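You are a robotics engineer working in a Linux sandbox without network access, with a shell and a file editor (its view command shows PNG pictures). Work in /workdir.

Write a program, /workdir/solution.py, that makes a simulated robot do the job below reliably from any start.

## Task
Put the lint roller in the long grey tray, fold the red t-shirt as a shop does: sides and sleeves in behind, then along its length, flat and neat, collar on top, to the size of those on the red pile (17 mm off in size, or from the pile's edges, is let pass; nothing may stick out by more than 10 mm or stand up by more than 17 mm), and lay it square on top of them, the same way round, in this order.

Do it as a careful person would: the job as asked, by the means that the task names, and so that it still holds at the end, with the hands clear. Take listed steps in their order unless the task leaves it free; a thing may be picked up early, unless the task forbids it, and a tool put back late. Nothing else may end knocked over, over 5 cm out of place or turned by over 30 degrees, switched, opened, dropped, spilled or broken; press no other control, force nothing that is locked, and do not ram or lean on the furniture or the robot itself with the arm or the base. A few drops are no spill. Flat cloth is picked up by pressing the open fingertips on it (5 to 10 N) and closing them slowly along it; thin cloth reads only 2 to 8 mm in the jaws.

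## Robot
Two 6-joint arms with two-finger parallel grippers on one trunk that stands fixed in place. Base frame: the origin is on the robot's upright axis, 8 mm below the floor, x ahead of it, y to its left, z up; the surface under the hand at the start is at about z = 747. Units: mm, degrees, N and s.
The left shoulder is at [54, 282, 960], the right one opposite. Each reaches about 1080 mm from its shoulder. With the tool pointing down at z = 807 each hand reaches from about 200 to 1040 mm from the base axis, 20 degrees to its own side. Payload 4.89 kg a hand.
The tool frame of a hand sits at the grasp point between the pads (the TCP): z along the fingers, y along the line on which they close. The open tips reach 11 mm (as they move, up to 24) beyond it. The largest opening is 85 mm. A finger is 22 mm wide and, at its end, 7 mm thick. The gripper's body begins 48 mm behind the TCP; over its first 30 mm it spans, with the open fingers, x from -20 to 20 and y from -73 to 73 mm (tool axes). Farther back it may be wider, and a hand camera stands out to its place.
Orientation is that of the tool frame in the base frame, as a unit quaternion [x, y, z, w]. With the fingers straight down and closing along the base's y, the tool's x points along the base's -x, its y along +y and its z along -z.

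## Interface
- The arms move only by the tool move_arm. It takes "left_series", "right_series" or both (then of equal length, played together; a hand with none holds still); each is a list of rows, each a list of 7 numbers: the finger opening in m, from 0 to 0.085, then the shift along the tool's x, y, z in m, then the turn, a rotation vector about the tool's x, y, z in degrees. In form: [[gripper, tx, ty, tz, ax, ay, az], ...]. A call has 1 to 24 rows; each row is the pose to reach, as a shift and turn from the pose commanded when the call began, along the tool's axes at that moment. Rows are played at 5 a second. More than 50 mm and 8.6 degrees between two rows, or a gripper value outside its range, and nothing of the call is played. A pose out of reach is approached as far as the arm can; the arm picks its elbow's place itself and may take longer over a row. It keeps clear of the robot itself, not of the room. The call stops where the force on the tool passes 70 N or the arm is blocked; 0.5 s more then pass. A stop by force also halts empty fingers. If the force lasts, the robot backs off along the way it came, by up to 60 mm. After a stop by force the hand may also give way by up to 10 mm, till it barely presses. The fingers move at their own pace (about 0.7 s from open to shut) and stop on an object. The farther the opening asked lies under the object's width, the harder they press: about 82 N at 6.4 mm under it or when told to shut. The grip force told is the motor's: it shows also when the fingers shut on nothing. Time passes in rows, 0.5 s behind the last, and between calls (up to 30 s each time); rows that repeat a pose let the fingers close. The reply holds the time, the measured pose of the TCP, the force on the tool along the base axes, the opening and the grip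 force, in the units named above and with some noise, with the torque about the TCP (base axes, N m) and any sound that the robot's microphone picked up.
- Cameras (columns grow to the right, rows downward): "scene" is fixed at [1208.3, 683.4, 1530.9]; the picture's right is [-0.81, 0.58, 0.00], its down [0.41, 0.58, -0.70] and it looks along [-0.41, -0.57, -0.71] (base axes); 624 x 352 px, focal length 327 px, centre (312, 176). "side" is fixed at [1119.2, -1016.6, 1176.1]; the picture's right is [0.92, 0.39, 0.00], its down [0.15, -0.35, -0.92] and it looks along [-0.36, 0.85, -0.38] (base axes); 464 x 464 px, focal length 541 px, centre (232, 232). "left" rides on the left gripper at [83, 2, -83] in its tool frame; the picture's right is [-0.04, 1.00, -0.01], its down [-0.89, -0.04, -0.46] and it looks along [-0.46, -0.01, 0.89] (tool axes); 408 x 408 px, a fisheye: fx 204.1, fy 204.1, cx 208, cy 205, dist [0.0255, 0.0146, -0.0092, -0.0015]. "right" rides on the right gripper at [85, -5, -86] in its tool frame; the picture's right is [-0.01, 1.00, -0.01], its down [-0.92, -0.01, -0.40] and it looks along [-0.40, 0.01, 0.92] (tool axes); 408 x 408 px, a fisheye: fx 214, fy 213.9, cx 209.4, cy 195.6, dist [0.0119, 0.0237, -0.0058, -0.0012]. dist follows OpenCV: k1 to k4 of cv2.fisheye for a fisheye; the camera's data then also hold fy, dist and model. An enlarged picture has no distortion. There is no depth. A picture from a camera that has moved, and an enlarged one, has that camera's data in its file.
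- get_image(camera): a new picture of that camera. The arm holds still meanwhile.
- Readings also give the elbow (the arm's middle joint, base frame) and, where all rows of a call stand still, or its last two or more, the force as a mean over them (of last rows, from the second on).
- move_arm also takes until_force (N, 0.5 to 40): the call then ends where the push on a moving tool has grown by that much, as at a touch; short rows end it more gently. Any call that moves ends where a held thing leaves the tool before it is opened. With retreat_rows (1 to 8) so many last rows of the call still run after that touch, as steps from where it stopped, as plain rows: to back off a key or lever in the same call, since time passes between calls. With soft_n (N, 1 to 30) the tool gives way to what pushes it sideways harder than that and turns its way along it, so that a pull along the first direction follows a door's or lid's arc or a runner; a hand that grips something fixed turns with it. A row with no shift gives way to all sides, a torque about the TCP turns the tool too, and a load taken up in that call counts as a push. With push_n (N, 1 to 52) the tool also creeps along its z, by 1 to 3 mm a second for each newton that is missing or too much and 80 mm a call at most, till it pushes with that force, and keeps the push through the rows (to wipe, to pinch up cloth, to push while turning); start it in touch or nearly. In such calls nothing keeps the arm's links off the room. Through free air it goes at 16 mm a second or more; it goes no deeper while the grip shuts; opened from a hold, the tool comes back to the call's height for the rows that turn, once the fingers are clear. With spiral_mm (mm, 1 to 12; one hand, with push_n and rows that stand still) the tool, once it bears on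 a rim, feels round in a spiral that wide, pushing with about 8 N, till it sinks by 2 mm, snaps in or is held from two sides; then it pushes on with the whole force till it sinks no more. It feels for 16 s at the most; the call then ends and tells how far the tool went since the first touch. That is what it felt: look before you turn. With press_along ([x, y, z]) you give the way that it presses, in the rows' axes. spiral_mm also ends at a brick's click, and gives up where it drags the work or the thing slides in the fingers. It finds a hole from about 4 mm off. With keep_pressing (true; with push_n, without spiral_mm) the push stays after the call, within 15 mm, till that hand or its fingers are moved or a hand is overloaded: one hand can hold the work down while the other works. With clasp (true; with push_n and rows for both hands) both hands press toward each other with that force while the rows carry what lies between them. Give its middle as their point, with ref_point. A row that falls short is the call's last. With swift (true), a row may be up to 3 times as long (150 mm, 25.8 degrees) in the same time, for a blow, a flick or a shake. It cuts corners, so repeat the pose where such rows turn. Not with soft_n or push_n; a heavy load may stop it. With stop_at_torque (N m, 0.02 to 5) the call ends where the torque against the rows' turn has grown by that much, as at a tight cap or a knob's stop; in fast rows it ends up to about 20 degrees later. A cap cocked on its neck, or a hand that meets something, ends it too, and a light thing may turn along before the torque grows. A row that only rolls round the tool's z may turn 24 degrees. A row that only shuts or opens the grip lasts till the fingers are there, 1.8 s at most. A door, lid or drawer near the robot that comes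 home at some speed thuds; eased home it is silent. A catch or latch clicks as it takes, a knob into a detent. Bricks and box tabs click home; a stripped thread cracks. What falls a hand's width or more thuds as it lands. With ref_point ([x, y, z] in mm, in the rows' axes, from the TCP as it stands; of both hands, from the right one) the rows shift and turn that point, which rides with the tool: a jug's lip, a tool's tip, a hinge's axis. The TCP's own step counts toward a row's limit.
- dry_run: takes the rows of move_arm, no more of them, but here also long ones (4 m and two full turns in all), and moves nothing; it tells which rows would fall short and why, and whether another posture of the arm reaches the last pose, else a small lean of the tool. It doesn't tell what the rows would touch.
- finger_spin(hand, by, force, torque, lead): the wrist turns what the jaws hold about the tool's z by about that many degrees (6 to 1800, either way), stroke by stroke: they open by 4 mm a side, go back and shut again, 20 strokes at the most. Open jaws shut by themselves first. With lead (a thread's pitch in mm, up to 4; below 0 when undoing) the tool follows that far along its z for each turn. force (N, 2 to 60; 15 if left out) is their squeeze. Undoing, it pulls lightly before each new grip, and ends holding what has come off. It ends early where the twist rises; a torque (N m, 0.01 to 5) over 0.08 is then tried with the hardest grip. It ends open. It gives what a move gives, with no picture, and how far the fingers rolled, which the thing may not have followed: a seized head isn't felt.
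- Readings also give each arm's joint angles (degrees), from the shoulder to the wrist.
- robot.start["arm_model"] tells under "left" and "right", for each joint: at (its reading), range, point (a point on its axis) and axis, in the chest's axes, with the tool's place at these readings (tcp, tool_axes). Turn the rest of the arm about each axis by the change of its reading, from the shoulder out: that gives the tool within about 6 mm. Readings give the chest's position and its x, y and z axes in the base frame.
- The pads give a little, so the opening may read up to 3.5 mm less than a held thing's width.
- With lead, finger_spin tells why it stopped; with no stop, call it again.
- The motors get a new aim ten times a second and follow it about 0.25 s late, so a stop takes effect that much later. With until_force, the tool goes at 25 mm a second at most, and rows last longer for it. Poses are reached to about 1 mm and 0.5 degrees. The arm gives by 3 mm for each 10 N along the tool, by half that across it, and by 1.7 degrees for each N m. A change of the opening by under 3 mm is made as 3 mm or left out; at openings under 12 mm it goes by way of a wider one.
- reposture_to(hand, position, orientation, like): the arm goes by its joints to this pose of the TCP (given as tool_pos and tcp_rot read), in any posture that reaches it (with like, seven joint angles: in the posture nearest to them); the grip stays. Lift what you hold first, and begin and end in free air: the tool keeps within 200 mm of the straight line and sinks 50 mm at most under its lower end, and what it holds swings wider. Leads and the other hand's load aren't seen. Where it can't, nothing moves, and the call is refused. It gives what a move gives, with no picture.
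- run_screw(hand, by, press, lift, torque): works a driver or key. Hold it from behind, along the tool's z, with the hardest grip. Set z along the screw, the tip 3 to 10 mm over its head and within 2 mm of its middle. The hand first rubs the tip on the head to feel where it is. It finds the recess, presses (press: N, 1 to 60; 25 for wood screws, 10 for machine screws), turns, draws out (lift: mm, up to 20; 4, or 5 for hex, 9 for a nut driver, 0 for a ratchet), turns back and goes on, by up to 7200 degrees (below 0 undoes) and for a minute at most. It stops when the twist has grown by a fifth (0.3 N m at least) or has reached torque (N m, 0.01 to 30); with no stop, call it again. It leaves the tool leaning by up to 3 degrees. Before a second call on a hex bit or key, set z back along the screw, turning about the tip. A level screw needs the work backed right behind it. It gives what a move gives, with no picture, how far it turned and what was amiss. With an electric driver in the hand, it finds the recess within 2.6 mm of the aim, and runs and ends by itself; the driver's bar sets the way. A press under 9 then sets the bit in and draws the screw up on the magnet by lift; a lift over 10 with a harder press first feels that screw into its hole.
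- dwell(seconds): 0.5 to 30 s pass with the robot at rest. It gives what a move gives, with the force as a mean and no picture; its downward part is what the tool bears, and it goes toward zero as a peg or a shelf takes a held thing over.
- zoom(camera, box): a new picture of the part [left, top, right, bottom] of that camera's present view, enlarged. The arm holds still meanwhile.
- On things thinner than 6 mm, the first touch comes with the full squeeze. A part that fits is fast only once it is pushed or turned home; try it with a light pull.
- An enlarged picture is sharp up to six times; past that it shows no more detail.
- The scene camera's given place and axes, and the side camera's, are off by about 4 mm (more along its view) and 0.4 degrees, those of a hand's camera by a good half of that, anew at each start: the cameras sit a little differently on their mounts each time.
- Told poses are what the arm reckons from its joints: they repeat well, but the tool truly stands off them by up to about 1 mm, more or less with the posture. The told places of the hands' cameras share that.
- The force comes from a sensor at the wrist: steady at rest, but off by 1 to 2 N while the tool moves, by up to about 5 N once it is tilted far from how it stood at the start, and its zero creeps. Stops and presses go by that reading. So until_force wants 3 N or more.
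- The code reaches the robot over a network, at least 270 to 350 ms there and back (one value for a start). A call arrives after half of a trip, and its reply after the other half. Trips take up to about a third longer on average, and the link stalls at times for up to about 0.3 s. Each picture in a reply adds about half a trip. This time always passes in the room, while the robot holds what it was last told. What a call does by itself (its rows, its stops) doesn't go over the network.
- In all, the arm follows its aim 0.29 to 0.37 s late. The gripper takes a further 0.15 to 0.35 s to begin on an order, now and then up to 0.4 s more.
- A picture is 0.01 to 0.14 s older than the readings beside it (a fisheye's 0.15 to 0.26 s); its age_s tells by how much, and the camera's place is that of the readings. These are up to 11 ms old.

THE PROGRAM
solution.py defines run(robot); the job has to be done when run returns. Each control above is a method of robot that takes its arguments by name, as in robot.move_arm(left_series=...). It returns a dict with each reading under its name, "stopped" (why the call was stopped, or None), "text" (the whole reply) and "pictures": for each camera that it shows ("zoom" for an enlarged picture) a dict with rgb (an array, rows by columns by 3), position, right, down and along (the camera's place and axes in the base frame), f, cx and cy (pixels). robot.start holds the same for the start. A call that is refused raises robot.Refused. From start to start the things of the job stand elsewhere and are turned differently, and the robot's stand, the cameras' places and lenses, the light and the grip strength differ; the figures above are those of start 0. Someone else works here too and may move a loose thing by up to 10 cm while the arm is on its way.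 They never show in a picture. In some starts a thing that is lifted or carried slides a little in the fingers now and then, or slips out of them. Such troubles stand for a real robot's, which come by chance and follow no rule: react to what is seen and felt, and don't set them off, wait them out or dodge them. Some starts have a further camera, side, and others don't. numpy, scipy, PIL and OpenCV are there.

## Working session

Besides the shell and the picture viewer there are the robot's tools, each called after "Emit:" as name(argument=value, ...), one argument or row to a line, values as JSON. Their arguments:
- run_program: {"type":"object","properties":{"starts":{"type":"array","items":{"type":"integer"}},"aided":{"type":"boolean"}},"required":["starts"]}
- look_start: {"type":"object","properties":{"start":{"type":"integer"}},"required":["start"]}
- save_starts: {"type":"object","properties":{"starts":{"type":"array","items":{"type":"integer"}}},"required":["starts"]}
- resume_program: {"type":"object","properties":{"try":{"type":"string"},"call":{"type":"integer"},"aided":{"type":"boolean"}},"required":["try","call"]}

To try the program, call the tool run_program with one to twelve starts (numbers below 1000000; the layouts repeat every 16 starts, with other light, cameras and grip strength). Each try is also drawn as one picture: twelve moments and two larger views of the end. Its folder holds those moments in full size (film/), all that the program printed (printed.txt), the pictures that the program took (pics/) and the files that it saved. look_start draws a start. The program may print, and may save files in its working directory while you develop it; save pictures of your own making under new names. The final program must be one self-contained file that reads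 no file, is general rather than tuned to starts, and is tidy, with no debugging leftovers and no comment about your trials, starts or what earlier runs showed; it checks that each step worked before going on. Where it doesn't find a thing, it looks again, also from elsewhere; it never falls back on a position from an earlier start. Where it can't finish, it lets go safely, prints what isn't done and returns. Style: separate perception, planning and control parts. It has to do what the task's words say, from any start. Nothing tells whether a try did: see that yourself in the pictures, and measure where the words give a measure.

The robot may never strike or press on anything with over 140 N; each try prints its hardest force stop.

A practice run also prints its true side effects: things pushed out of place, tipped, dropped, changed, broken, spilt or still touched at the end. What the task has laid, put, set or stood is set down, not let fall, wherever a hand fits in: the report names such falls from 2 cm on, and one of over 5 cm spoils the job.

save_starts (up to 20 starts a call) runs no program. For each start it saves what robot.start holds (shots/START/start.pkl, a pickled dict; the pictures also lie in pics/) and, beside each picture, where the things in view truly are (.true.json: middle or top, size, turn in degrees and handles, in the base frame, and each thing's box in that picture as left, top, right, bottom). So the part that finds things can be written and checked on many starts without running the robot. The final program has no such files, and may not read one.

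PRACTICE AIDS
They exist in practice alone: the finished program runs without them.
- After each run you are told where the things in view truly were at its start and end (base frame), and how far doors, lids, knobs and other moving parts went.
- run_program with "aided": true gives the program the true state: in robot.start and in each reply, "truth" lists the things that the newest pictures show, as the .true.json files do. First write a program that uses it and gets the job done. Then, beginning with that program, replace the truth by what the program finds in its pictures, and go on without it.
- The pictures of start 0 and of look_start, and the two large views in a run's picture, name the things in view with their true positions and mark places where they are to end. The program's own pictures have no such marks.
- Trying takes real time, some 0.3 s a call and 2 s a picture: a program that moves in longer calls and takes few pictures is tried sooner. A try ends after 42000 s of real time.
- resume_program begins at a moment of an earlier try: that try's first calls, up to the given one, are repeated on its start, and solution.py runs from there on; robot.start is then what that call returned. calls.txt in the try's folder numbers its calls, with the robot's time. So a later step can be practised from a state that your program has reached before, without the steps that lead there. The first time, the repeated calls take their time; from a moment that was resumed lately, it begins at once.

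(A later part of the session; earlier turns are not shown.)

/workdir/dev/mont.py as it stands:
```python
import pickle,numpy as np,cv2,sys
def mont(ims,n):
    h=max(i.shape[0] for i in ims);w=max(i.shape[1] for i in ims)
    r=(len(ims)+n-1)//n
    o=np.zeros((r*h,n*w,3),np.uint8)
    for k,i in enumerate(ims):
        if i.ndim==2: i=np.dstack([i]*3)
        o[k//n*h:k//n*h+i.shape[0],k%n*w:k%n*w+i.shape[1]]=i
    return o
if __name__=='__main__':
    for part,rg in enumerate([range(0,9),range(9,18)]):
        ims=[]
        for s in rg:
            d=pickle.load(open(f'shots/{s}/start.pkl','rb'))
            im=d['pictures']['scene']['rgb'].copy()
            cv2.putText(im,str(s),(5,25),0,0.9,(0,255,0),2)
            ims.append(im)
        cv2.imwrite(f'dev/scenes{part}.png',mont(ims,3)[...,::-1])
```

Emit:
run_program(
  starts=[438,439,432,433,434,435,436,437,442,444,445,446],
)

```text
start 438: the program ran to its end; ended at 224 s after 94 calls; force stops 0; side effects: none; picture: runs/032_start438/film.png
truly, at the start (base frame, mm): lint roller middle [723.0, 353.0, 754.0], turned -93.0 degrees; roller tray top [872.0, -389.0, 737.0], turned -68.0 degrees; red t-shirt middle [752.0, 51.0, 737.0], its own corners (two of the hem, then the upper outer ends) [[513.0, 192.0, 735.0], [539.0, -139.0, 735.0], [853.0, -97.0, 748.0], [852.0, 304.0, 736.0]], the middle of its top edge [956.0, 57.0, 735.0], 96% lying open; folded red t-shirt middle [646.0, -310.0, 785.0], turned -93.0 degrees; folded red t-shirt middle [644.0, -312.0, 764.0], turned -91.0 degrees; folded red t-shirt middle [650.0, -320.0, 743.0], turned -94.0 degrees; long grey tray middle [872.0, -389.0, 745.0], turned -68.0 degrees
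truly, at the end (base frame, mm): lint roller middle [874.0, -395.0, 758.0], turned -158.0 degrees; roller tray top [872.0, -389.0, 737.0], turned -68.0 degrees; red t-shirt middle [641.0, -314.0, 809.0], its own corners (two of the hem, then the upper outer ends) [[727.0, -320.0, 810.0], [740.0, -342.0, 804.0], [685.0, -274.0, 804.0], [667.0, -381.0, 810.0]], the middle of its top edge [754.0, -314.0, 797.0], 26% lying open; folded red t-shirt middle [646.0, -310.0, 785.0], turned -93.0 degrees; folded red t-shirt middle [644.0, -312.0, 764.0], turned -91.0 degrees; folded red t-shirt middle [650.0, -320.0, 743.0], turned -94.0 degrees
Done: the lint roller is in the tray and the folded shirt is on the pile.

start 439: the program ran to its end; ended at 220 s after 95 calls; force stops 0; side effects: none; picture: runs/032_start439/film.png
truly, at the start (base frame, mm): lint roller middle [811.0, 335.0, 767.0], turned -106.0 degrees; roller tray top [861.0, -494.0, 748.0], turned -82.0 degrees; red t-shirt middle [769.0, -40.0, 747.0], its own corners (two of the hem, then the upper outer ends) [[532.0, 118.0, 746.0], [543.0, -215.0, 747.0], [893.0, -288.0, 747.0], [875.0, 216.0, 747.0]], the middle of its top edge [972.0, -33.0, 746.0], 100% lying open; folded red t-shirt middle [640.0, -398.0, 797.0], turned -94.0 degrees; folded red t-shirt middle [639.0, -399.0, 775.0], turned -92.0 degrees; folded red t-shirt middle [644.0, -407.0, 755.0], turned -95.0 degrees
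truly, at the end (base frame, mm): lint roller middle [862.0, -491.0, 770.0], turned -173.0 degrees; roller tray top [861.0, -494.0, 748.0], turned -82.0 degrees; red t-shirt middle [628.0, -397.0, 820.0], its own corners (two of the hem, then the upper outer ends) [[736.0, -389.0, 816.0], [728.0, -393.0, 820.0], [673.0, -334.0, 819.0], [653.0, -460.0, 824.0]], the middle of its top edge [736.0, -417.0, 821.0], 25% lying open; folded red t-shirt middle [635.0, -398.0, 797.0], turned -93.0 degrees; folded red t-shirt middle [634.0, -398.0, 775.0], turned -92.0 degrees; folded red t-shirt middle [639.0, -406.0, 755.0], turned -95.0 degrees
Done: the lint roller is in the tray and the folded shirt is on the pile.

start 432: the program ran to its end; ended at 233 s after 95 calls; force stops 0; side effects: none; picture: runs/032_start432/film.png
truly, at the start (base frame, mm): lint roller middle [896.0, 390.0, 771.0], turned -151.0 degrees; roller tray top [903.0, -479.0, 751.0], turned -93.0 degrees; red t-shirt middle [781.0, -27.0, 750.0], its own corners (two of the hem, then the upper outer ends) [[545.0, 134.0, 749.0], [554.0, -199.0, 750.0], [902.0, -276.0, 750.0], [889.0, 229.0, 750.0]], the middle of its top edge [984.0, -21.0, 749.0], 100% lying open; folded red t-shirt middle [673.0, -428.0, 799.0], turned -92.0 degrees; folded red t-shirt middle [672.0, -429.0, 778.0], turned -91.0 degrees; folded red t-shirt middle [678.0, -437.0, 757.0], turned -94.0 degrees; long grey tray middle [903.0, -479.0, 760.0], turned -93.0 degrees
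truly, at the end (base frame, mm): lint roller middle [903.0, -488.0, 774.0], turned 177.0 degrees; roller tray top [903.0, -479.0, 751.0], turned -93.0 degrees; red t-shirt middle [663.0, -431.0, 823.0], its own corners (two of the hem, then the upper outer ends) [[769.0, -414.0, 822.0], [756.0, -447.0, 821.0], [711.0, -380.0, 820.0], [696.0, -496.0, 826.0]], the middle of its top edge [778.0, -432.0, 820.0], 28% lying open; folded red t-shirt middle [669.0, -425.0, 799.0], turned -90.0 degrees; folded red t-shirt middle [671.0, -429.0, 778.0], turned -91.0 degrees; folded red t-shirt middle [677.0, -436.0, 757.0], turned -93.0 degrees
Done: the lint roller is in the tray and the folded shirt is on the pile.

start 433: the program ran to its end; ended at 235 s after 101 calls; force stops 0; side effects: none; picture: runs/032_start433/film.png
truly, at the start (base frame, mm): lint roller middle [579.0, 355.0, 758.0], turned -37.0 degrees; roller tray top [939.0, -402.0, 740.0], turned -91.0 degrees; red t-shirt middle [759.0, 0.0, 739.0], its own corners (two of the hem, then the upper outer ends) [[502.0, 122.0, 738.0], [561.0, -205.0, 739.0], [917.0, -228.0, 739.0], [827.0, 268.0, 739.0]], the middle of its top edge [959.0, 36.0, 738.0], 100% lying open; folded red t-shirt middle [675.0, -421.0, 788.0], turned -80.0 degrees; folded red t-shirt middle [676.0, -416.0, 767.0], turned -79.0 degrees; folded red t-shirt middle [683.0, -422.0, 746.0], turned -82.0 degrees; long grey tray middle [939.0, -402.0, 749.0], turned -91.0 degrees
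truly, at the end (base frame, mm): lint roller middle [935.0, -403.0, 762.0], turned 179.0 degrees; roller tray top [939.0, -402.0, 740.0], turned -91.0 degrees; red t-shirt middle [662.0, -421.0, 811.0], its own corners (two of the hem, then the upper outer ends) [[757.0, -382.0, 810.0], [753.0, -403.0, 816.0], [688.0, -344.0, 810.0], [705.0, -482.0, 815.0]], the middle of its top edge [778.0, -410.0, 807.0], 26% lying open; folded red t-shirt middle [674.0, -420.0, 788.0], turned -80.0 degrees; folded red t-shirt middle [674.0, -416.0, 767.0], turned -79.0 degrees; folded red t-shirt middle [681.0, -422.0, 746.0], turned -82.0 degrees
Done: the lint roller is in the tray and the folded shirt is on the pile.

start 434: the program ran to its end; ended at 228 s after 95 calls; force stops 0; side effects: none; picture: runs/032_start434/film.png
truly, at the start (base frame, mm): lint roller middle [849.0, 359.0, 757.0], turned 35.0 degrees; roller tray top [836.0, -448.0, 740.0], turned -103.0 degrees; red t-shirt middle [733.0, -27.0, 738.0], its own corners (two of the hem, then the upper outer ends) [[503.0, 142.0, 738.0], [500.0, -191.0, 738.0], [845.0, -281.0, 739.0], [850.0, 224.0, 739.0]], the middle of its top edge [936.0, -29.0, 737.0], 100% lying open; folded red t-shirt middle [559.0, -439.0, 788.0], turned -92.0 degrees; folded red t-shirt middle [561.0, -436.0, 767.0], turned -91.0 degrees; folded red t-shirt middle [567.0, -444.0, 746.0], turned -93.0 degrees; long grey tray middle [836.0, -448.0, 748.0], turned -103.0 degrees
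truly, at the end (base frame, mm): lint roller middle [835.0, -443.0, 761.0], turned -14.0 degrees; roller tray top [835.0, -448.0, 740.0], turned -103.0 degrees; red t-shirt middle [557.0, -441.0, 810.0], its own corners (two of the hem, then the upper outer ends) [[658.0, -434.0, 804.0], [648.0, -437.0, 808.0], [613.0, -388.0, 811.0], [589.0, -504.0, 817.0]], the middle of its top edge [668.0, -448.0, 802.0], 27% lying open; folded red t-shirt middle [556.0, -440.0, 788.0], turned -92.0 degrees; folded red t-shirt middle [558.0, -437.0, 767.0], turned -91.0 degrees; folded red t-shirt middle [563.0, -445.0, 746.0], turned -94.0 degrees
Done: the lint roller is in the tray and the folded shirt is on the pile.

start 435: the program ran to its end; ended at 274 s after 109 calls; force stops 0; side effects: none; picture: runs/032_start435/film.png
truly, at the start (base frame, mm): lint roller middle [599.0, 416.0, 753.0], turned -118.0 degrees; roller tray top [866.0, -334.0, 735.0], turned -97.0 degrees; red t-shirt middle [766.0, 94.0, 734.0], its own corners (two of the hem, then the upper outer ends) [[512.0, 225.0, 733.0], [682.0, 47.0, 737.0], [907.0, -146.0, 733.0], [844.0, 354.0, 733.0]], the middle of its top edge [963.0, 115.0, 733.0], 98% lying open; folded red t-shirt middle [660.0, -309.0, 783.0], turned -82.0 degrees; folded red t-shirt middle [661.0, -304.0, 762.0], turned -80.0 degrees; folded red t-shirt middle [668.0, -311.0, 741.0], turned -83.0 degrees; long grey tray middle [866.0, -334.0, 743.0], turned -97.0 degrees
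truly, at the end (base frame, mm): lint roller middle [862.0, -339.0, 757.0], turned 173.0 degrees; roller tray top [867.0, -334.0, 735.0], turned -97.0 degrees; red t-shirt middle [652.0, -310.0, 805.0], its own corners (two of the hem, then the upper outer ends) [[745.0, -281.0, 801.0], [749.0, -297.0, 807.0], [692.0, -239.0, 805.0], [699.0, -370.0, 806.0]], the middle of its top edge [761.0, -293.0, 801.0], 25% lying open; folded red t-shirt middle [659.0, -309.0, 783.0], turned -81.0 degrees; folded red t-shirt middle [660.0, -304.0, 762.0], turned -80.0 degrees; folded red t-shirt middle [667.0, -311.0, 741.0], turned -83.0 degrees
Done: the lint roller is in the tray and the folded shirt is on the pile.

start 436: the program ran to its end; ended at 229 s after 98 calls; force stops 0; side effects: none; picture: runs/032_start436/film.png
truly, at the start (base frame, mm): lint roller middle [738.0, 365.0, 757.0], turned 130.0 degrees; roller tray top [848.0, -448.0, 739.0], turned -102.0 degrees; red t-shirt middle [759.0, -25.0, 738.0], its own corners (two of the hem, then the upper outer ends) [[535.0, 152.0, 737.0], [519.0, -180.0, 738.0], [861.0, -283.0, 738.0], [885.0, 222.0, 738.0]], the middle of its top edge [961.0, -35.0, 737.0], 100% lying open; folded red t-shirt middle [589.0, -410.0, 787.0], turned -100.0 degrees; folded red t-shirt middle [587.0, -412.0, 766.0], turned -99.0 degrees; folded red t-shirt middle [592.0, -421.0, 745.0], turned -102.0 degrees; long grey tray middle [848.0, -448.0, 748.0], turned -102.0 degrees
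truly, at the end (base frame, mm): lint roller middle [851.0, -444.0, 761.0], turned -13.0 degrees; roller tray top [848.0, -448.0, 739.0], turned -102.0 degrees; red t-shirt middle [590.0, -411.0, 809.0], its own corners (two of the hem, then the upper outer ends) [[696.0, -405.0, 804.0], [675.0, -428.0, 808.0], [667.0, -382.0, 808.0], [632.0, -470.0, 812.0]], the middle of its top edge [699.0, -427.0, 800.0], 27% lying open; folded red t-shirt middle [588.0, -410.0, 787.0], turned -100.0 degrees; folded red t-shirt middle [586.0, -411.0, 766.0], turned -99.0 degrees; folded red t-shirt middle [591.0, -420.0, 745.0], turned -101.0 degrees
Done: the lint roller is in the tray and the folded shirt is on the pile.

start 437: the program ran to its end; ended at 255 s after 101 calls; force stops 0; side effects: none; picture: runs/032_start437/film.png
truly, at the start (base frame, mm): lint roller middle [746.0, 235.0, 751.0], turned -117.0 degrees; roller tray top [874.0, -539.0, 734.0], turned -101.0 degrees; red t-shirt middle [773.0, -73.0, 733.0], its own corners (two of the hem, then the upper outer ends) [[543.0, 96.0, 732.0], [539.0, -237.0, 733.0], [885.0, -327.0, 733.0], [890.0, 178.0, 733.0]], the middle of its top edge [975.0, -75.0, 732.0], 100% lying open; folded red t-shirt middle [614.0, -381.0, 782.0], turned -94.0 degrees; folded red t-shirt middle [616.0, -379.0, 761.0], turned -93.0 degrees; folded red t-shirt middle [619.0, -387.0, 740.0], turned -95.0 degrees; long grey tray middle [874.0, -539.0, 742.0], turned -101.0 degrees
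truly, at the end (base frame, mm): lint roller middle [870.0, -543.0, 755.0], turned 169.0 degrees; roller tray top [874.0, -539.0, 734.0], turned -101.0 degrees; red t-shirt middle [600.0, -379.0, 804.0], its own corners (two of the hem, then the upper outer ends) [[690.0, -358.0, 801.0], [693.0, -381.0, 804.0], [658.0, -330.0, 802.0], [634.0, -446.0, 806.0]], the middle of its top edge [716.0, -387.0, 794.0], 26% lying open; folded red t-shirt middle [613.0, -380.0, 782.0], turned -94.0 degrees; folded red t-shirt middle [615.0, -379.0, 761.0], turned -93.0 degrees; folded red t-shirt middle [618.0, -387.0, 740.0], turned -95.0 degrees
Done: the lint roller is in the tray and the folded shirt is on the pile.

start 442: the program ran to its end; ended at 225 s after 96 calls; force stops 0; side effects: none; picture: runs/032_start442/film.png
truly, at the start (base frame, mm): lint roller middle [798.0, 410.0, 758.0], turned -66.0 degrees; roller tray top [866.0, -378.0, 740.0], turned -98.0 degrees; red t-shirt middle [776.0, 45.0, 739.0], its own corners (two of the hem, then the upper outer ends) [[641.0, 146.0, 754.0], [533.0, -102.0, 738.0], [874.0, -213.0, 739.0], [902.0, 290.0, 738.0]], the middle of its top edge [977.0, 33.0, 738.0], 100% lying open; folded red t-shirt middle [610.0, -330.0, 788.0], turned -92.0 degrees; folded red t-shirt middle [611.0, -327.0, 767.0], turned -91.0 degrees; folded red t-shirt middle [617.0, -335.0, 746.0], turned -94.0 degrees
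truly, at the end (base frame, mm): lint roller middle [863.0, -379.0, 761.0], turned 173.0 degrees; roller tray top [866.0, -378.0, 740.0], turned -98.0 degrees; red t-shirt middle [600.0, -331.0, 812.0], its own corners (two of the hem, then the upper outer ends) [[699.0, -331.0, 808.0], [697.0, -360.0, 809.0], [638.0, -267.0, 815.0], [645.0, -392.0, 814.0]], the middle of its top edge [713.0, -342.0, 804.0], 26% lying open; folded red t-shirt middle [608.0, -331.0, 788.0], turned -93.0 degrees; folded red t-shirt middle [609.0, -327.0, 767.0], turned -91.0 degrees; folded red t-shirt middle [615.0, -335.0, 746.0], turned -94.0 degrees
Done: the lint roller is in the tray and the folded shirt is on the pile.

start 444: the program ran to its end; ended at 226 s after 97 calls; force stops 0; side effects: none; picture: runs/032_start444/film.png
truly, at the start (base frame, mm): lint roller middle [671.0, 373.0, 765.0], turned 26.0 degrees; roller tray top [898.0, -414.0, 747.0], turned -110.0 degrees; red t-shirt middle [763.0, 28.0, 746.0], its own corners (two of the hem, then the upper outer ends) [[518.0, 169.0, 745.0], [552.0, -163.0, 745.0], [910.0, -200.0, 745.0], [860.0, 280.0, 745.0]], the middle of its top edge [952.0, 61.0, 745.0], 100% lying open; folded red t-shirt middle [648.0, -343.0, 795.0], turned -95.0 degrees; folded red t-shirt middle [646.0, -347.0, 774.0], turned -94.0 degrees; folded red t-shirt middle [652.0, -355.0, 753.0], turned -96.0 degrees
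truly, at the end (base frame, mm): lint roller middle [896.0, -409.0, 768.0], turned -20.0 degrees; roller tray top [896.0, -413.0, 747.0], turned -110.0 degrees; red t-shirt middle [645.0, -337.0, 817.0], its own corners (two of the hem, then the upper outer ends) [[739.0, -326.0, 816.0], [735.0, -356.0, 817.0], [688.0, -274.0, 819.0], [702.0, -359.0, 818.0]], the middle of its top edge [753.0, -360.0, 808.0], 27% lying open; folded red t-shirt middle [647.0, -343.0, 795.0], turned -95.0 degrees; folded red t-shirt middle [646.0, -347.0, 774.0], turned -94.0 degrees; folded red t-shirt middle [651.0, -355.0, 753.0], turned -96.0 degrees
Done: the lint roller is in the tray and the folded shirt is on the pile.

start 445: the program ran to its end; ended at 285 s after 128 calls; force stops 0; side effects: none; picture: runs/032_start445/film.png
truly, at the start (base frame, mm): lint roller middle [689.0, 454.0, 768.0], turned -66.0 degrees; roller tray top [880.0, -363.0, 751.0], turned -114.0 degrees; red t-shirt middle [765.0, 54.0, 749.0], its own corners (two of the hem, then the upper outer ends) [[520.0, 200.0, 749.0], [549.0, -132.0, 749.0], [902.0, -187.0, 750.0], [858.0, 315.0, 750.0]], the middle of its top edge [967.0, 72.0, 748.0], 100% lying open; folded red t-shirt middle [627.0, -375.0, 799.0], turned -91.0 degrees; folded red t-shirt middle [626.0, -376.0, 778.0], turned -90.0 degrees; folded red t-shirt middle [632.0, -384.0, 757.0], turned -92.0 degrees; child shirts carton middle [1072.0, 449.0, 847.0], turned -87.0 degrees
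truly, at the end (base frame, mm): lint roller middle [874.0, -364.0, 772.0], turned -23.0 degrees; roller tray top [879.0, -363.0, 751.0], turned -115.0 degrees; red t-shirt middle [623.0, -380.0, 821.0], its own corners (two of the hem, then the upper outer ends) [[717.0, -375.0, 822.0], [710.0, -386.0, 827.0], [684.0, -343.0, 821.0], [667.0, -439.0, 824.0]], the middle of its top edge [736.0, -371.0, 811.0], 27% lying open; folded red t-shirt middle [627.0, -376.0, 799.0], turned -91.0 degrees; folded red t-shirt middle [625.0, -377.0, 778.0], turned -90.0 degrees; folded red t-shirt middle [631.0, -384.0, 757.0], turned -93.0 degrees
Done: the lint roller is in the tray and the folded shirt is on the pile.

start 446: the program ran to its end; ended at 229 s after 99 calls; force stops 0; side effects: none; picture: runs/032_start446/film.png
truly, at the start (base frame, mm): lint roller middle [796.0, 436.0, 772.0], turned -153.0 degrees; roller tray top [856.0, -381.0, 753.0], turned -86.0 degrees; red t-shirt middle [793.0, 48.0, 752.0], its own corners (two of the hem, then the upper outer ends) [[560.0, 213.0, 751.0], [562.0, -120.0, 752.0], [909.0, -203.0, 752.0], [905.0, 301.0, 752.0]], the middle of its top edge [995.0, 50.0, 751.0], 100% lying open; folded red t-shirt middle [626.0, -388.0, 801.0], turned -94.0 degrees; folded red t-shirt middle [626.0, -388.0, 780.0], turned -93.0 degrees; folded red t-shirt middle [630.0, -395.0, 759.0], turned -96.0 degrees; long grey tray middle [856.0, -381.0, 762.0], turned -86.0 degrees
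truly, at the end (base frame, mm): lint roller middle [852.0, -384.0, 776.0], turned -177.0 degrees; roller tray top [856.0, -381.0, 753.0], turned -86.0 degrees; red t-shirt middle [617.0, -388.0, 823.0], its own corners (two of the hem, then the upper outer ends) [[714.0, -379.0, 822.0], [708.0, -392.0, 825.0], [673.0, -331.0, 822.0], [638.0, -461.0, 826.0]], the middle of its top edge [730.0, -396.0, 814.0], 26% lying open; folded red t-shirt middle [624.0, -388.0, 801.0], turned -95.0 degrees; folded red t-shirt middle [624.0, -388.0, 780.0], turned -93.0 degrees; folded red t-shirt middle [629.0, -396.0, 759.0], turned -96.0 degrees
Done: the lint roller is in the tray and the folded shirt is on the pile.
```

```bash
cd /workdir && tail -n 15 dev/ends.txt && cat dev/u.py && ls runs | tail -n 15
```

```text
410 610 -331 788 -93
409 581 -361 790 -93
402 558 -439 788 -92
417 665 -427 788 -81
421 614 -380 782 -94
423 637 -399 797 -94
430 625 -387 801 -94
416 673 -428 799 -92
419 659 -309 783 -82
422 645 -311 785 -93
424 685 -410 796 -93
425 581 -360 790 -93
427 659 -476 794 -99
428 642 -345 795 -96
431 617 -436 799 -100
"""unaided batch: python dev/u.py BATCH  -> dev/a.png (strip, packet, stack per start); truth of pile top at end in dev/ends.txt"""
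import sys,glob,json,os; sys.path.insert(0,'/workdir/dev')
from wrap import *
from mont import mont
def load(f):
    c=json.load(open(f[:-4]+'.json')); c={k:(np.array(v) if isinstance(v,list) else v) for k,v in c.items()}
    c['rgb']=cv2.imread(f)[...,::-1].copy(); return c
ends={int(l.split()[0]):[float(x) for x in l.split()[1:]] for l in open('dev/ends.txt') if l.strip()}
ims=[]
sel=[int(a) for a in sys.argv[2:]]
for d in sorted(glob.glob(f'runs/{sys.argv[1]}_*')):
    N=int(d.split('start')[-1])
    if sel and N not in sel: continue
    x,y,z,yaw=ends[N][:4]; P=Frame(x,y,z+10.5,yaw+90); T=z-52.5
    fs=sorted(glob.glob(d+'/pics/*.png')); fs=[f for i,f in enumerate(fs) if not(i+1<len(fs) and 'zoom' in fs[i+1])]
    cs=[load(f) for f in fs[-4:]]
    near=lambda c:Frame(c['position'][0]+30,c['position'][1],T)
    s=find_folded(TopView(cs[0],near(cs[0])._replace(z=T+8),290,290),(370,490),near(cs[0]))
    k=find_folded(TopView(cs[1],near(cs[1])._replace(z=T+20),165,165),(170,310),near(cs[1]))
    p=find_folded(TopView(cs[2],P._replace(z=T+52,yaw=0),160,160),(170,310),P)
    e=find_folded(TopView(cs[3],P._replace(z=T+76,yaw=0),160,160),(170,330),P)
    if None in(s,k,p,e): print(N,'incomplete'); continue
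    w=lambda t:str(r(t.widths[np.linspace(0,len(t.widths)-1,4).astype(int)])).replace(' ','')
    v=TopView(cs[3],P._replace(z=T+76),160,160); b=max(v.blobs(v.red,18000,mend=9,trim=3),key=lambda b:b[0].sum())[0]; U,V=P.local(v.xy[b])
    print(N,f'strip L{s.length:.0f}{w(s)} o{s.sticks_out:.0f} | pk L{k.length:.0f}{w(k)} o{k.sticks_out:.0f} | pile {p.length:.0f}x{p.width:.0f} | end L{e.length:.0f}{w(e)} o{e.sticks_out:.0f} u{r([U.min(),U.max()])} v{r([V.min(),V.max()])} yaw{e.frame.yaw-P.yaw:.1f}')
    a=rect(cs[0],s.frame,240,120,1.6); b=rect(cs[1],k.frame,150,120); c=rect(cs[3],P._replace(z=T+76),150,125).copy()
    cv2.rectangle(c,(125-94,150-114),(125+94,150+114),(0,255,0),1); cv2.putText(c,str(N),(2,14),0,.5,(255,0,0),1)
    ims.append(np.hstack([a,b,c]))
cv2.imwrite('dev/a.png',mont(ims,3 if len(ims)>4 else 2))
031_start428
031_start430
031_start431
032_start432
032_start433
032_start434
032_start435
032_start436
032_start437
032_start438
032_start439
032_start442
032_start444
032_start445
032_start446
```

```bash
cd /workdir && cmp solution.py dev/core.py && wc -l solution.py && sed -n 1,400p solution.py
```

```text
1151 solution.py
"""Puts the lint roller in the tray, shop-folds the red t-shirt and lays it on the red pile.

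Lengths are in mm, angles in degrees and forces in N, all in the robot's base frame.
"""
import contextlib
import itertools
from typing import NamedTuple

import cv2
import numpy as np
from scipy import ndimage
from scipy.spatial import cKDTree
from scipy.spatial.distance import cdist
from scipy.spatial.transform import Rotation, Slerp

SIDE = {'left': 1, 'right': -1}
OTHER = {'left': 'right', 'right': 'left'}
UP = np.array([0.0, 0.0, 1.0])


class Trouble(Exception):
    """A step did not work."""


class Slipped(Trouble):
    """What a hand held has left it."""


class FellShort(Trouble):
    """An arm could not follow its way."""


def wrap(angle):
    return (angle + 180) % 360 - 180


def heading(vector):
    return np.degrees(np.arctan2(vector[1], vector[0]))


class Frame(NamedTuple):
    """A place on a level surface: u runs along its yaw, v to the left of that."""
    x: float
    y: float
    z: float
    yaw: float = 0.0

    @property
    def u(self):
        return np.array([np.cos(np.radians(self.yaw)), np.sin(np.radians(self.yaw)), 0.0])

    @property
    def v(self):
        return np.cross(UP, self.u)

    def at(self, u=0.0, v=0.0, height=0.0):
        return np.array(self[:3]) + np.multiply.outer(u, self.u) + np.multiply.outer(v, self.v) + height * UP

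    def local(self, points):
        offsets = np.asarray(points)[..., :2] - self[:2]
        return offsets @ self.u[:2], offsets @ self.v[:2]

    def moved(self, u=0.0, v=0.0, turn=0.0):
        return Frame(*self.at(u, v), wrap(self.yaw + turn))

    def distance(self, other):
        return np.hypot(self.x - other[0], self.y - other[1])


# ----------------------------------------------------------------------------------------------
# Perception
# ----------------------------------------------------------------------------------------------

class Box(NamedTuple):
    """A thing's footprint about its middle; `whole` tells that all of it was seen."""
    frame: Frame
    length: float
    width: float
    whole: bool = True


class Folded(NamedTuple):
    """Folded cloth about its middle, u toward the collar, with its widths from end to end."""
    frame: Frame
    length: float
    widths: np.ndarray
    sticks_out: float
    whole: bool

    @property
    def width(self):
        return np.median(self.widths)


class Shirt(NamedTuple):
    """The open shirt about its middle, and the points of its outline."""
    frame: Frame
    outline: np.ndarray
    whole: bool


def at_level(thing, z):
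    return thing._replace(frame=thing.frame._replace(z=z))


# Left half of the shirt's cut, as (u, v) from the middle of the hem round to the middle of the neck.
CUT = np.array([(0, 0), (0, 166), (263, 167), (250, 205), (339, 262), (402, 160), (437, 70), (450, 54),
                (441, 38), (436, 0)], float)
CUT_MIDDLE = 233
HANDLE_SHARE = 0.54         # of the lint roller's length
TABLE_RIGHT = (640, -1000)  # of several folded red things, the pile is the one toward this end of the table


def project(camera, points):
    """Pixels at which a camera sees points; far outside the picture where it cannot see them."""
    rays = np.asarray(points, float) - camera['position']
    x, y, z = rays @ camera['right'], rays @ camera['down'], rays @ camera['along']
    if camera.get('model') == 'fisheye':
        radius = np.hypot(x, y) + 1e-9
        angle = np.arctan2(radius, z)
        bent = angle * np.polyval([*camera['dist'][::-1], 1], angle ** 2)
        scale = np.where(angle * camera['f'] < 0.53 * len(camera['rgb']), bent / radius, 1e3)
    else:
        scale = np.where(z > 1, 1 / np.maximum(z, 1), 1e3)
    return np.stack([camera['cx'] + camera['f'] * x * scale,
                     camera['cy'] + camera.get('fy', camera['f']) * y * scale], -1)


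class TopView:
    """A picture redrawn on a level plane, with the table's colour taken as white."""

    def __init__(self, camera, frame, half_length, half_width, step=1.0):
        self.frame, self.step = frame, step
        u, v = np.meshgrid(np.arange(-half_length, half_length, step),
                           np.arange(-half_width, half_width, step), indexing='ij')
        places = frame.at(u, v)
        self.xy = places[..., :2]
        pixels = project(camera, places).astype(np.float32) - 0.5
        self.seen = ((pixels >= 0) & (pixels <= np.array(camera['rgb'].shape[1::-1]) - 1)).all(-1)
        self.inner = ndimage.binary_erosion(self.seen, iterations=2)
        rgb = cv2.remap(camera['rgb'].astype(np.float32), pixels, None, cv2.INTER_LINEAR,
                        borderMode=cv2.BORDER_REPLICATE)
        rgb = cv2.GaussianBlur(rgb, (0, 0), 1.0)
        colours = rgb[self.seen] if self.seen.any() else rgb[0]
        paleness = colours.min(-1)
        white = np.median(colours[paleness >= np.percentile(paleness, 65)], 0)
        self.r, self.g, self.b = np.moveaxis(rgb / np.maximum(white, 1), -1, 0)
        self.light = (self.r + self.g + self.b) / 3
        self.redness = (self.r - self.g) / (self.r + self.g + 0.06)
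        self.blueness = (self.b - self.r) / (self.b + self.r + 0.06)

    @property
    def red(self):
        return self.seen & (self.redness > 0.24) & (self.r - self.g > 1.6 * (self.g - self.b))

    @property
    def blue(self):
        return self.seen & (self.blueness > 0.2) & (self.b > 0.3)

    @property
    def shade(self):
        """The logarithm of the brightness, where the picture shows no colour."""
        return np.where(self.seen & (abs(self.blueness) < 0.2), np.log(self.r + 0.05), np.nan)

    def blobs(self, mask, least_area, mend=0.0, trim=0.0):
        """The mask's patches, filled in, each with whether it lies wholly in view."""
        mask = mask.astype(np.uint8)
        for operation, size in ((cv2.MORPH_OPEN, trim), (cv2.MORPH_CLOSE, mend)):
            size = round(size / self.step) | 1
            mask = cv2.morphologyEx(mask, operation, cv2.getStructuringElement(cv2.MORPH_ELLIPSE, (size, size)))
        labels, _ = ndimage.label(ndimage.binary_fill_holes(mask))
        areas = np.bincount(labels.ravel())[1:] * self.step ** 2
        for label in np.flatnonzero(areas >= least_area) + 1:
            blob = labels == label
            yield blob, self.inner[blob].all()

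    def covers(self, mask, points):
        """For each point, whether it lies on the mask."""
        cells = np.array(self.frame.local(points)) / self.step + np.array(mask.shape)[:, None] / 2
        return ndimage.map_coordinates(mask, cells, order=0)

    def within(self, frame, half_length, half_width):
        u, v = frame.local(self.xy)
        return self.seen & (abs(u) < half_length) & (abs(v) < half_width)


def table_height(first, second, around):
    """The height at which two cameras agree on where the flat red cloth lies."""
    def mismatch(z):
        views = [TopView(camera, around._replace(z=z), 300, 330, 3.0) for camera in (first, second)]
        both = np.logical_and(*[view.seen & (view.r > 0.25) for view in views])
        return np.mean((views[0].red ^ views[1].red)[both])

    coarse = min(around.z + np.arange(-36, 37, 6.0), key=mismatch)
    return min(coarse + np.arange(-4, 4.1), key=mismatch) - 1


def roll_likeness(view, frame):
    """How much the stretch about `frame` looks like a pale roll, shaded on both sides."""
    near = view.within(frame, 28, 30)
    if near.sum() * view.step ** 2 < 2500:
        return 0.0
    v = frame.local(view.xy[near])[1]
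    profile = ndimage.median(view.g[near], ((v + 30) // 5).astype(int), np.arange(12))
    pale = min(profile[4:8]) > 0.55
    return pale * np.sqrt(np.ptp(profile[:6]) * np.ptp(profile[6:]))


def find_roller(view):
    """The lint roller by its blue handle; u points from the handle to the roll."""
    best, best_score = None, 0.0
    for blob, whole in view.blobs(view.blue, 900, mend=5, trim=7):
        points = view.xy[blob]
        axis = np.linalg.svd(points - points.mean(0), full_matrices=False)[2][0]
        handle = Frame(*points.mean(0), view.frame.z, heading(axis))
        u = handle.local(points)[0]
        length = np.ptp(u)
        width = len(points) * view.step ** 2 / length
        if not (50 < length < 155 and 14 < width < 45):
            continue
        for turn in (0, 180):
            middle = handle.moved((u.min() + u.max()) / 2, 0, turn).moved((length / HANDLE_SHARE - length) / 2)
            score = roll_likeness(view, middle.moved(56)) + 0.01
            if score > best_score:
                best = Box(middle, length / HANDLE_SHARE, width, whole and length > 85 and score > 0.05)
                best_score = score
    return best


def roller_lies_at(camera, roller):
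    """Whether the middle of the handle, or the end that meets the roll, is still where it was."""
    again = find_roller(TopView(camera, roller.frame, 200, 200))
    return again is not None and any(
        roller.frame.moved(share * roller.length).distance(again.frame.at(share * again.length)) < 18
        for share in (HANDLE_SHARE / 2 - 0.5, HANDLE_SHARE - 0.5))


def brightening(shade, axis, step):
    """How surely each pixel lies on a sharp edge that gets paler (1) or darker (-1) along an axis."""
    span = max(1, round(3 / step))
    change = np.nan_to_num(np.roll(shade, -span, axis) - np.roll(shade, span, axis))
    return np.sign(change) * change ** 2 / (change ** 2 + 0.1 ** 2)


def facing_edges(shade, axis, step, distances, run):
    """For each pixel, the strength and distance of the best two straight edges about a dark middle there."""
    edges = ndimage.uniform_filter1d(brightening(shade, axis, step), round(run / step), 1 - axis)
    halves = np.arange(*np.round(np.array(distances) / 2 / step).astype(int))
    pairs = np.array([np.minimum(np.roll(edges, -half, axis), -np.roll(edges, half, axis)) for half in halves])
    return pairs.max(0).clip(0), 2 * step * halves[pairs.argmax(0)]


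def find_tray(view):
    """The tray as a long grey rectangle with sharp edges; u points to the robot's right."""
    def best_at(turn, thinning):
        layers = np.dstack([view.shade, view.xy])[::thinning, ::thinning].astype(np.float32)
        size, step = int(np.hypot(*layers.shape[:2])), view.step * thinning
        middle = np.array(layers.shape[1::-1]) / 2
        matrix = cv2.getRotationMatrix2D(tuple(middle), turn, 1)
        matrix[:, 2] += size / 2 - middle
        layers = cv2.warpAffine(layers, matrix, (size, size), borderValue=(np.nan,) * 3)
        ends, lengths = facing_edges(layers[..., 0], 0, step, (220, 310), 70)
        sides, widths = facing_edges(layers[..., 0], 1, step, (80, 120), 220)
        scores = ends * sides
        at = np.unravel_index(scores.argmax(), scores.shape)
        frame = Frame(*layers[at][1:].tolist(), view.frame.z, (view.frame.yaw - turn) % 180 - 180)
        return scores[at], turn, Box(frame, lengths[at], widths[at], scores[at] > 0.35)

    rough = max(best_at(turn, round(4 / view.step)) for turn in range(0, 180, 3))[1]
    score, _, tray = max(best_at(rough + turn, 1) for turn in range(-2, 3))
    return tray if score > 0.2 else None


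def tray_lies_at(camera, tray):
    """Whether the end of the tray that lies behind the hand is still where it was."""
    view = TopView(camera, tray.frame.moved(-tray.length / 2), 80, 80)
    u, v = view.frame.local(view.xy)
    along, across = (brightening(view.shade, axis, view.step) for axis in (0, 1))
    end = -along[abs(u[:, 0]) < 14][:, abs(abs(v[0]) - tray.width / 2 + 13) < 6].mean(1).min()
    sides = [(side * across[abs(u[:, 0] - 35) < 22][:, abs(v[0] - side * tray.width / 2) < 11]).mean(0).max()
             for side in (1, -1)]
    return min(end, *sides) > 0.25


def find_folded(view, lengths, near):
    """The folded red cloth nearest to `near` whose length lies between `lengths`."""
    found = []
    for blob, whole in view.blobs(view.red, 18000, mend=9, trim=3):
        points = view.xy[blob]
        frame = Frame(*points.mean(0), view.frame.z, (cv2.minAreaRect(points.astype(np.float32))[2] + 45) % 90 - 45)
        for _ in range(3):
            u, v = frame.local(points)
            first, last = np.percentile(u, [0.6, 99.95])
            stations = np.arange(first + 15, last - 40, 8.0)
            edges = np.array([(v[abs(u - at) < 3].min(), v[abs(u - at) < 3].max()) for at in stations])
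            if len(stations) < 8:
                break
            slope, offset = np.polyfit(stations, edges.mean(1), 1)
            middle = (first + last) / 2
            frame = frame.moved(middle, offset + slope * middle, np.degrees(np.arctan(slope)))
        else:
            widths = np.ptp(edges, axis=1) + view.step
            sticks_out = abs(frame.local(points)[1]).max() - np.median(widths) / 2
            if lengths[0] < last - first < lengths[1] and 130 < np.median(widths) < 270:
                found.append(Folded(frame, last - first + 3, widths, sticks_out, whole))
    return min(found, key=lambda cloth: cloth.frame.distance(near), default=None)


def cut_outline(side):
    """Points along one half of the shirt's cut."""
    run = np.r_[0, np.cumsum(np.linalg.norm(np.diff(CUT, axis=0), axis=1))]
    steps = np.arange(0, run[-1], 4.0)
    return np.stack([np.interp(steps, run, CUT[:, 0]), side * np.interp(steps, run, CUT[:, 1])], 1)


def fit_cut(cut, outline, frame, slacks=(30, 15, 8, 4)):
    """Lays points of the cut on an outline; gives the hem's frame and by how much each point misses."""
    tree = cKDTree(outline)
    for slack in np.repeat(slacks, 8):
        misses, nearest = tree.query(frame.at(*cut.T)[:, :2])
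        weights = 1 / (1 + (misses / slack) ** 2) ** 2
        source, target = cut @ [1, 1j], outline[nearest] @ [1, 1j]
        source_mean, target_mean = np.average(source, weights=weights), np.average(target, weights=weights)
        turn = np.angle(np.sum(weights * np.conj(source - source_mean) * (target - target_mean)))
        origin = target_mean - np.exp(1j * turn) * source_mean
        frame = Frame(origin.real, origin.imag, frame.z, np.degrees(turn))
    return frame, tree.query(frame.at(*cut.T)[:, :2])[0]


def find_shirt(view):
    """The open shirt, as the largest red patch with the shirt's cut fitted to it."""
    def likeness(fit):
        """Much of the cut lies on the outline, and no cloth lies outside it."""
        places = np.transpose(fit[0].local(outline[::8]))
        return np.mean(fit[1] < 10) - 2 * np.mean([cv2.pointPolygonTest(polygon, at, True) < -15 for at in places])

    blob = max((blob for blob, _ in view.blobs(view.red, 85000, mend=5)), key=np.sum, default=None)
    if blob is None:
        return None
    outline = view.xy[blob & ~ndimage.binary_erosion(blob) & view.inner]
    cut = np.vstack([cut_outline(side)[::side] for side in (1, -1)])
    polygon, centre = cut.astype(np.float32), view.xy[blob].mean(0)
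    best = max((fit_cut(cut, outline, Frame(*centre, view.frame.z, yaw).moved(-CUT_MIDDLE), (40, 25, 18, 14))
                for yaw in range(-180, 180, 15)), key=likeness)
    middle = best[0].moved(CUT_MIDDLE)
    in_view = view.covers(view.inner, middle.at(*(1.02 * (cut - (CUT_MIDDLE, 0))).T)).all()
    return Shirt(middle, outline, in_view and likeness(best) > 0.35)


# ----------------------------------------------------------------------------------------------
# Planning
# ----------------------------------------------------------------------------------------------

class Pose(NamedTuple):
    """Where a hand's TCP is, how the tool is turned and how far its fingers are open."""
    tcp: np.ndarray
    rot: Rotation
    grip: float

    def shifted(self, by, grip=None):
        return Pose(self.tcp + by, self.rot, self.grip if grip is None else grip)


ARM_BASE = {hand: np.array([60.0, 420.0 * side, 960.0]) for hand, side in SIDE.items()}
UPPER_ARM, FOREARM, FULL_STRETCH = 425, 392, 806
WRIST_BEHIND, WRIST_ASIDE, WRIST_LINK = 242, 134, 100
OPEN = 85.0
CAMERA_OFFSET = 82      # the hand's camera sits this far beside and behind the TCP
ROLL_BALANCE = 0.14     # the roller balances this share of its length from its middle, on the roll
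CARRY_HEIGHT = 47       # of the roller's underside
PILE_CLEARANCE = 305    # between the middles of the pile and of the folding place
SPARE_ROOM = 20         # a way near the body counts as free if a dry run passes this much nearer still
HOUSING = (187, 52)     # length and radius of the joint at the end of the forearm
ARM_CLEARANCES = {'elbow': 150, 'forearm': 110, 'wrist': 250}   # from the other arm's wrist, between the axes

# Side folds. For the hem and the shoulder: the pinch on the shirt as (u, v), then the way of the
# fingertips as (across the finished strip, height, tilt), out to lay the lower flap and back to
# lay the body on it with the other flap turned under.
HEM_SWEEP = (
    (25, 92),
    ((202, 372, 0), (142, 345, 0), (42, 286, 0), (-58, 222, 0), (-109, 185, 0)),
    ((-84, 160, 0), (-50, 135, 3), (-10, 100, 10), (20, 64, 20), (49, 47, 25), (69, 29, 28), (80, 10, 30)))
SHOULDER_SWEEP = (
    (411, 85),
    ((197, 373, 0), (137, 347, 0), (38, 290, 0), (-60, 225, 0), (-110, 185, 0)),
    ((-96, 158, 0), (-72, 137, 3), (-21, 112, 8), (22, 80, 15), (50, 55, 22), (67, 31, 26), (77, 10, 28)))
SWEEP_OFF = ((89, 22, 28), (102, 60, 15), (102, 110, 0))
NEAR_LEANS, FAR_LEANS = (0, 6, 12, 18), (26, 30, 34, 38, 42)    # of the two hands, toward the collar
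STRIP_TURNS = (-11, -7, 0, 7, 11)   # against the open shirt
UPTURNED_HEM = 30       # the hem's pinch moves up by this much where the hem lies turned over

# Side by side, the hands lean apart and hold the strip FLAP_HOLD less than its width from its middle line.
# There they also catch the inner edges of the side flaps, which would else swing out of the hanging cloth.
# Once they have hold they lean on, and so twist the flaps inward: stiff cloth a little, limp cloth more.
ABREAST_LEAN, FLAP_HOLD, FLAP_TWISTS = 15, 146, (5.5, 13)
STRIP_SHAPES = (0.387, 0.420)   # width over length of the strip, from stiff cloth to limp cloth

# Length fold: the pinch as a share of the strip's length from the hem (stiff cloth, limp cloth), its slant
# against the drift of the lower half toward the side folded last, and its opening. Then the way of the
# fingertips as (u from the hem, height, tilt).
```

```bash
cd /workdir && cat >> dev/ends.txt <<'E'
438 646 -310 785 -93
439 635 -398 797 -93
432 669 -425 799 -90
433 674 -420 788 -80
434 556 -440 788 -92
435 659 -309 783 -81
436 588 -410 787 -100
437 613 -380 782 -94
442 608 -331 788 -93
444 647 -343 795 -95
445 627 -376 799 -91
446 624 -388 801 -95
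E
python dev/u.py 032
```

```text
432 strip L441[173,174,172,169] o5 | pk L232[176,176,182,181] o1 | pile 222x180 | end L235[174,179,186,187] o3 u[-114, 129] v[-107, 81] yaw-2.2
433 strip L440[172,173,167,164] o1 | pk L234[169,170,180,187] o10 | pile 221x181 | end L233[170,172,180,180] o2 u[-116, 119] v[-89, 90] yaw-0.9
434 strip L438[177,176,171,165] o2 | pk L233[170,167,176,181] o5 | pile 221x181 | end L232[165,173,183,187] o4 u[-109, 125] v[-98, 88] yaw-1.9
435 strip L438[176,166,161,165] o8 | pk L225[150,153,161,168] o5 | pile 220x179 | end L226[154,164,174,179] o5 u[-117, 112] v[-93, 86] yaw-0.7
436 strip L434[175,170,166,164] o4 | pk L231[159,159,179,185] o8 | pile 220x180 | end L229[163,167,183,193] o9 u[-105, 127] v[-97, 97] yaw-0.3
437 strip L440[172,171,166,163] o3 | pk L232[168,163,182,170] o13 | pile 221x180 | end L233[159,165,174,179] o4 u[-124, 114] v[-88, 91] yaw1.1
438 strip L430[174,170,162,154] o3 | pk L234[162,163,163,166] o2 | pile 221x180 | end L230[166,168,176,178] o4 u[-115, 119] v[-93, 85] yaw-0.8
439 strip L442[178,179,173,167] o1 | pk L230[169,173,178,181] o2 | pile 221x180 | end L229[172,176,179,179] o2 u[-110, 122] v[-89, 91] yaw-1.8
442 strip L440[180,179,174,164] o1 | pk L237[176,173,172,172] o2 | pile 220x179 | end L234[174,176,181,183] o2 u[-119, 118] v[-92, 89] yaw-0.9
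444 strip L427[174,171,165,163] o4 | pk L228[162,167,175,179] o4 | pile 216x176 | end L226[162,172,184,188] o6 u[-111, 115] v[-88, 102] yaw2.6
445 strip L431[162,167,169,165] o3 | pk L233[166,171,178,182] o3 | pile 220x180 | end L232[164,171,184,187] o5 u[-117, 116] v[-98, 90] yaw-1.5
446 strip L434[161,162,164,161] o2 | pk L231[164,158,167,168] o5 | pile 219x179 | end L233[163,163,174,181] o6 u[-118, 117] v[-95, 87] yaw-0.9
```

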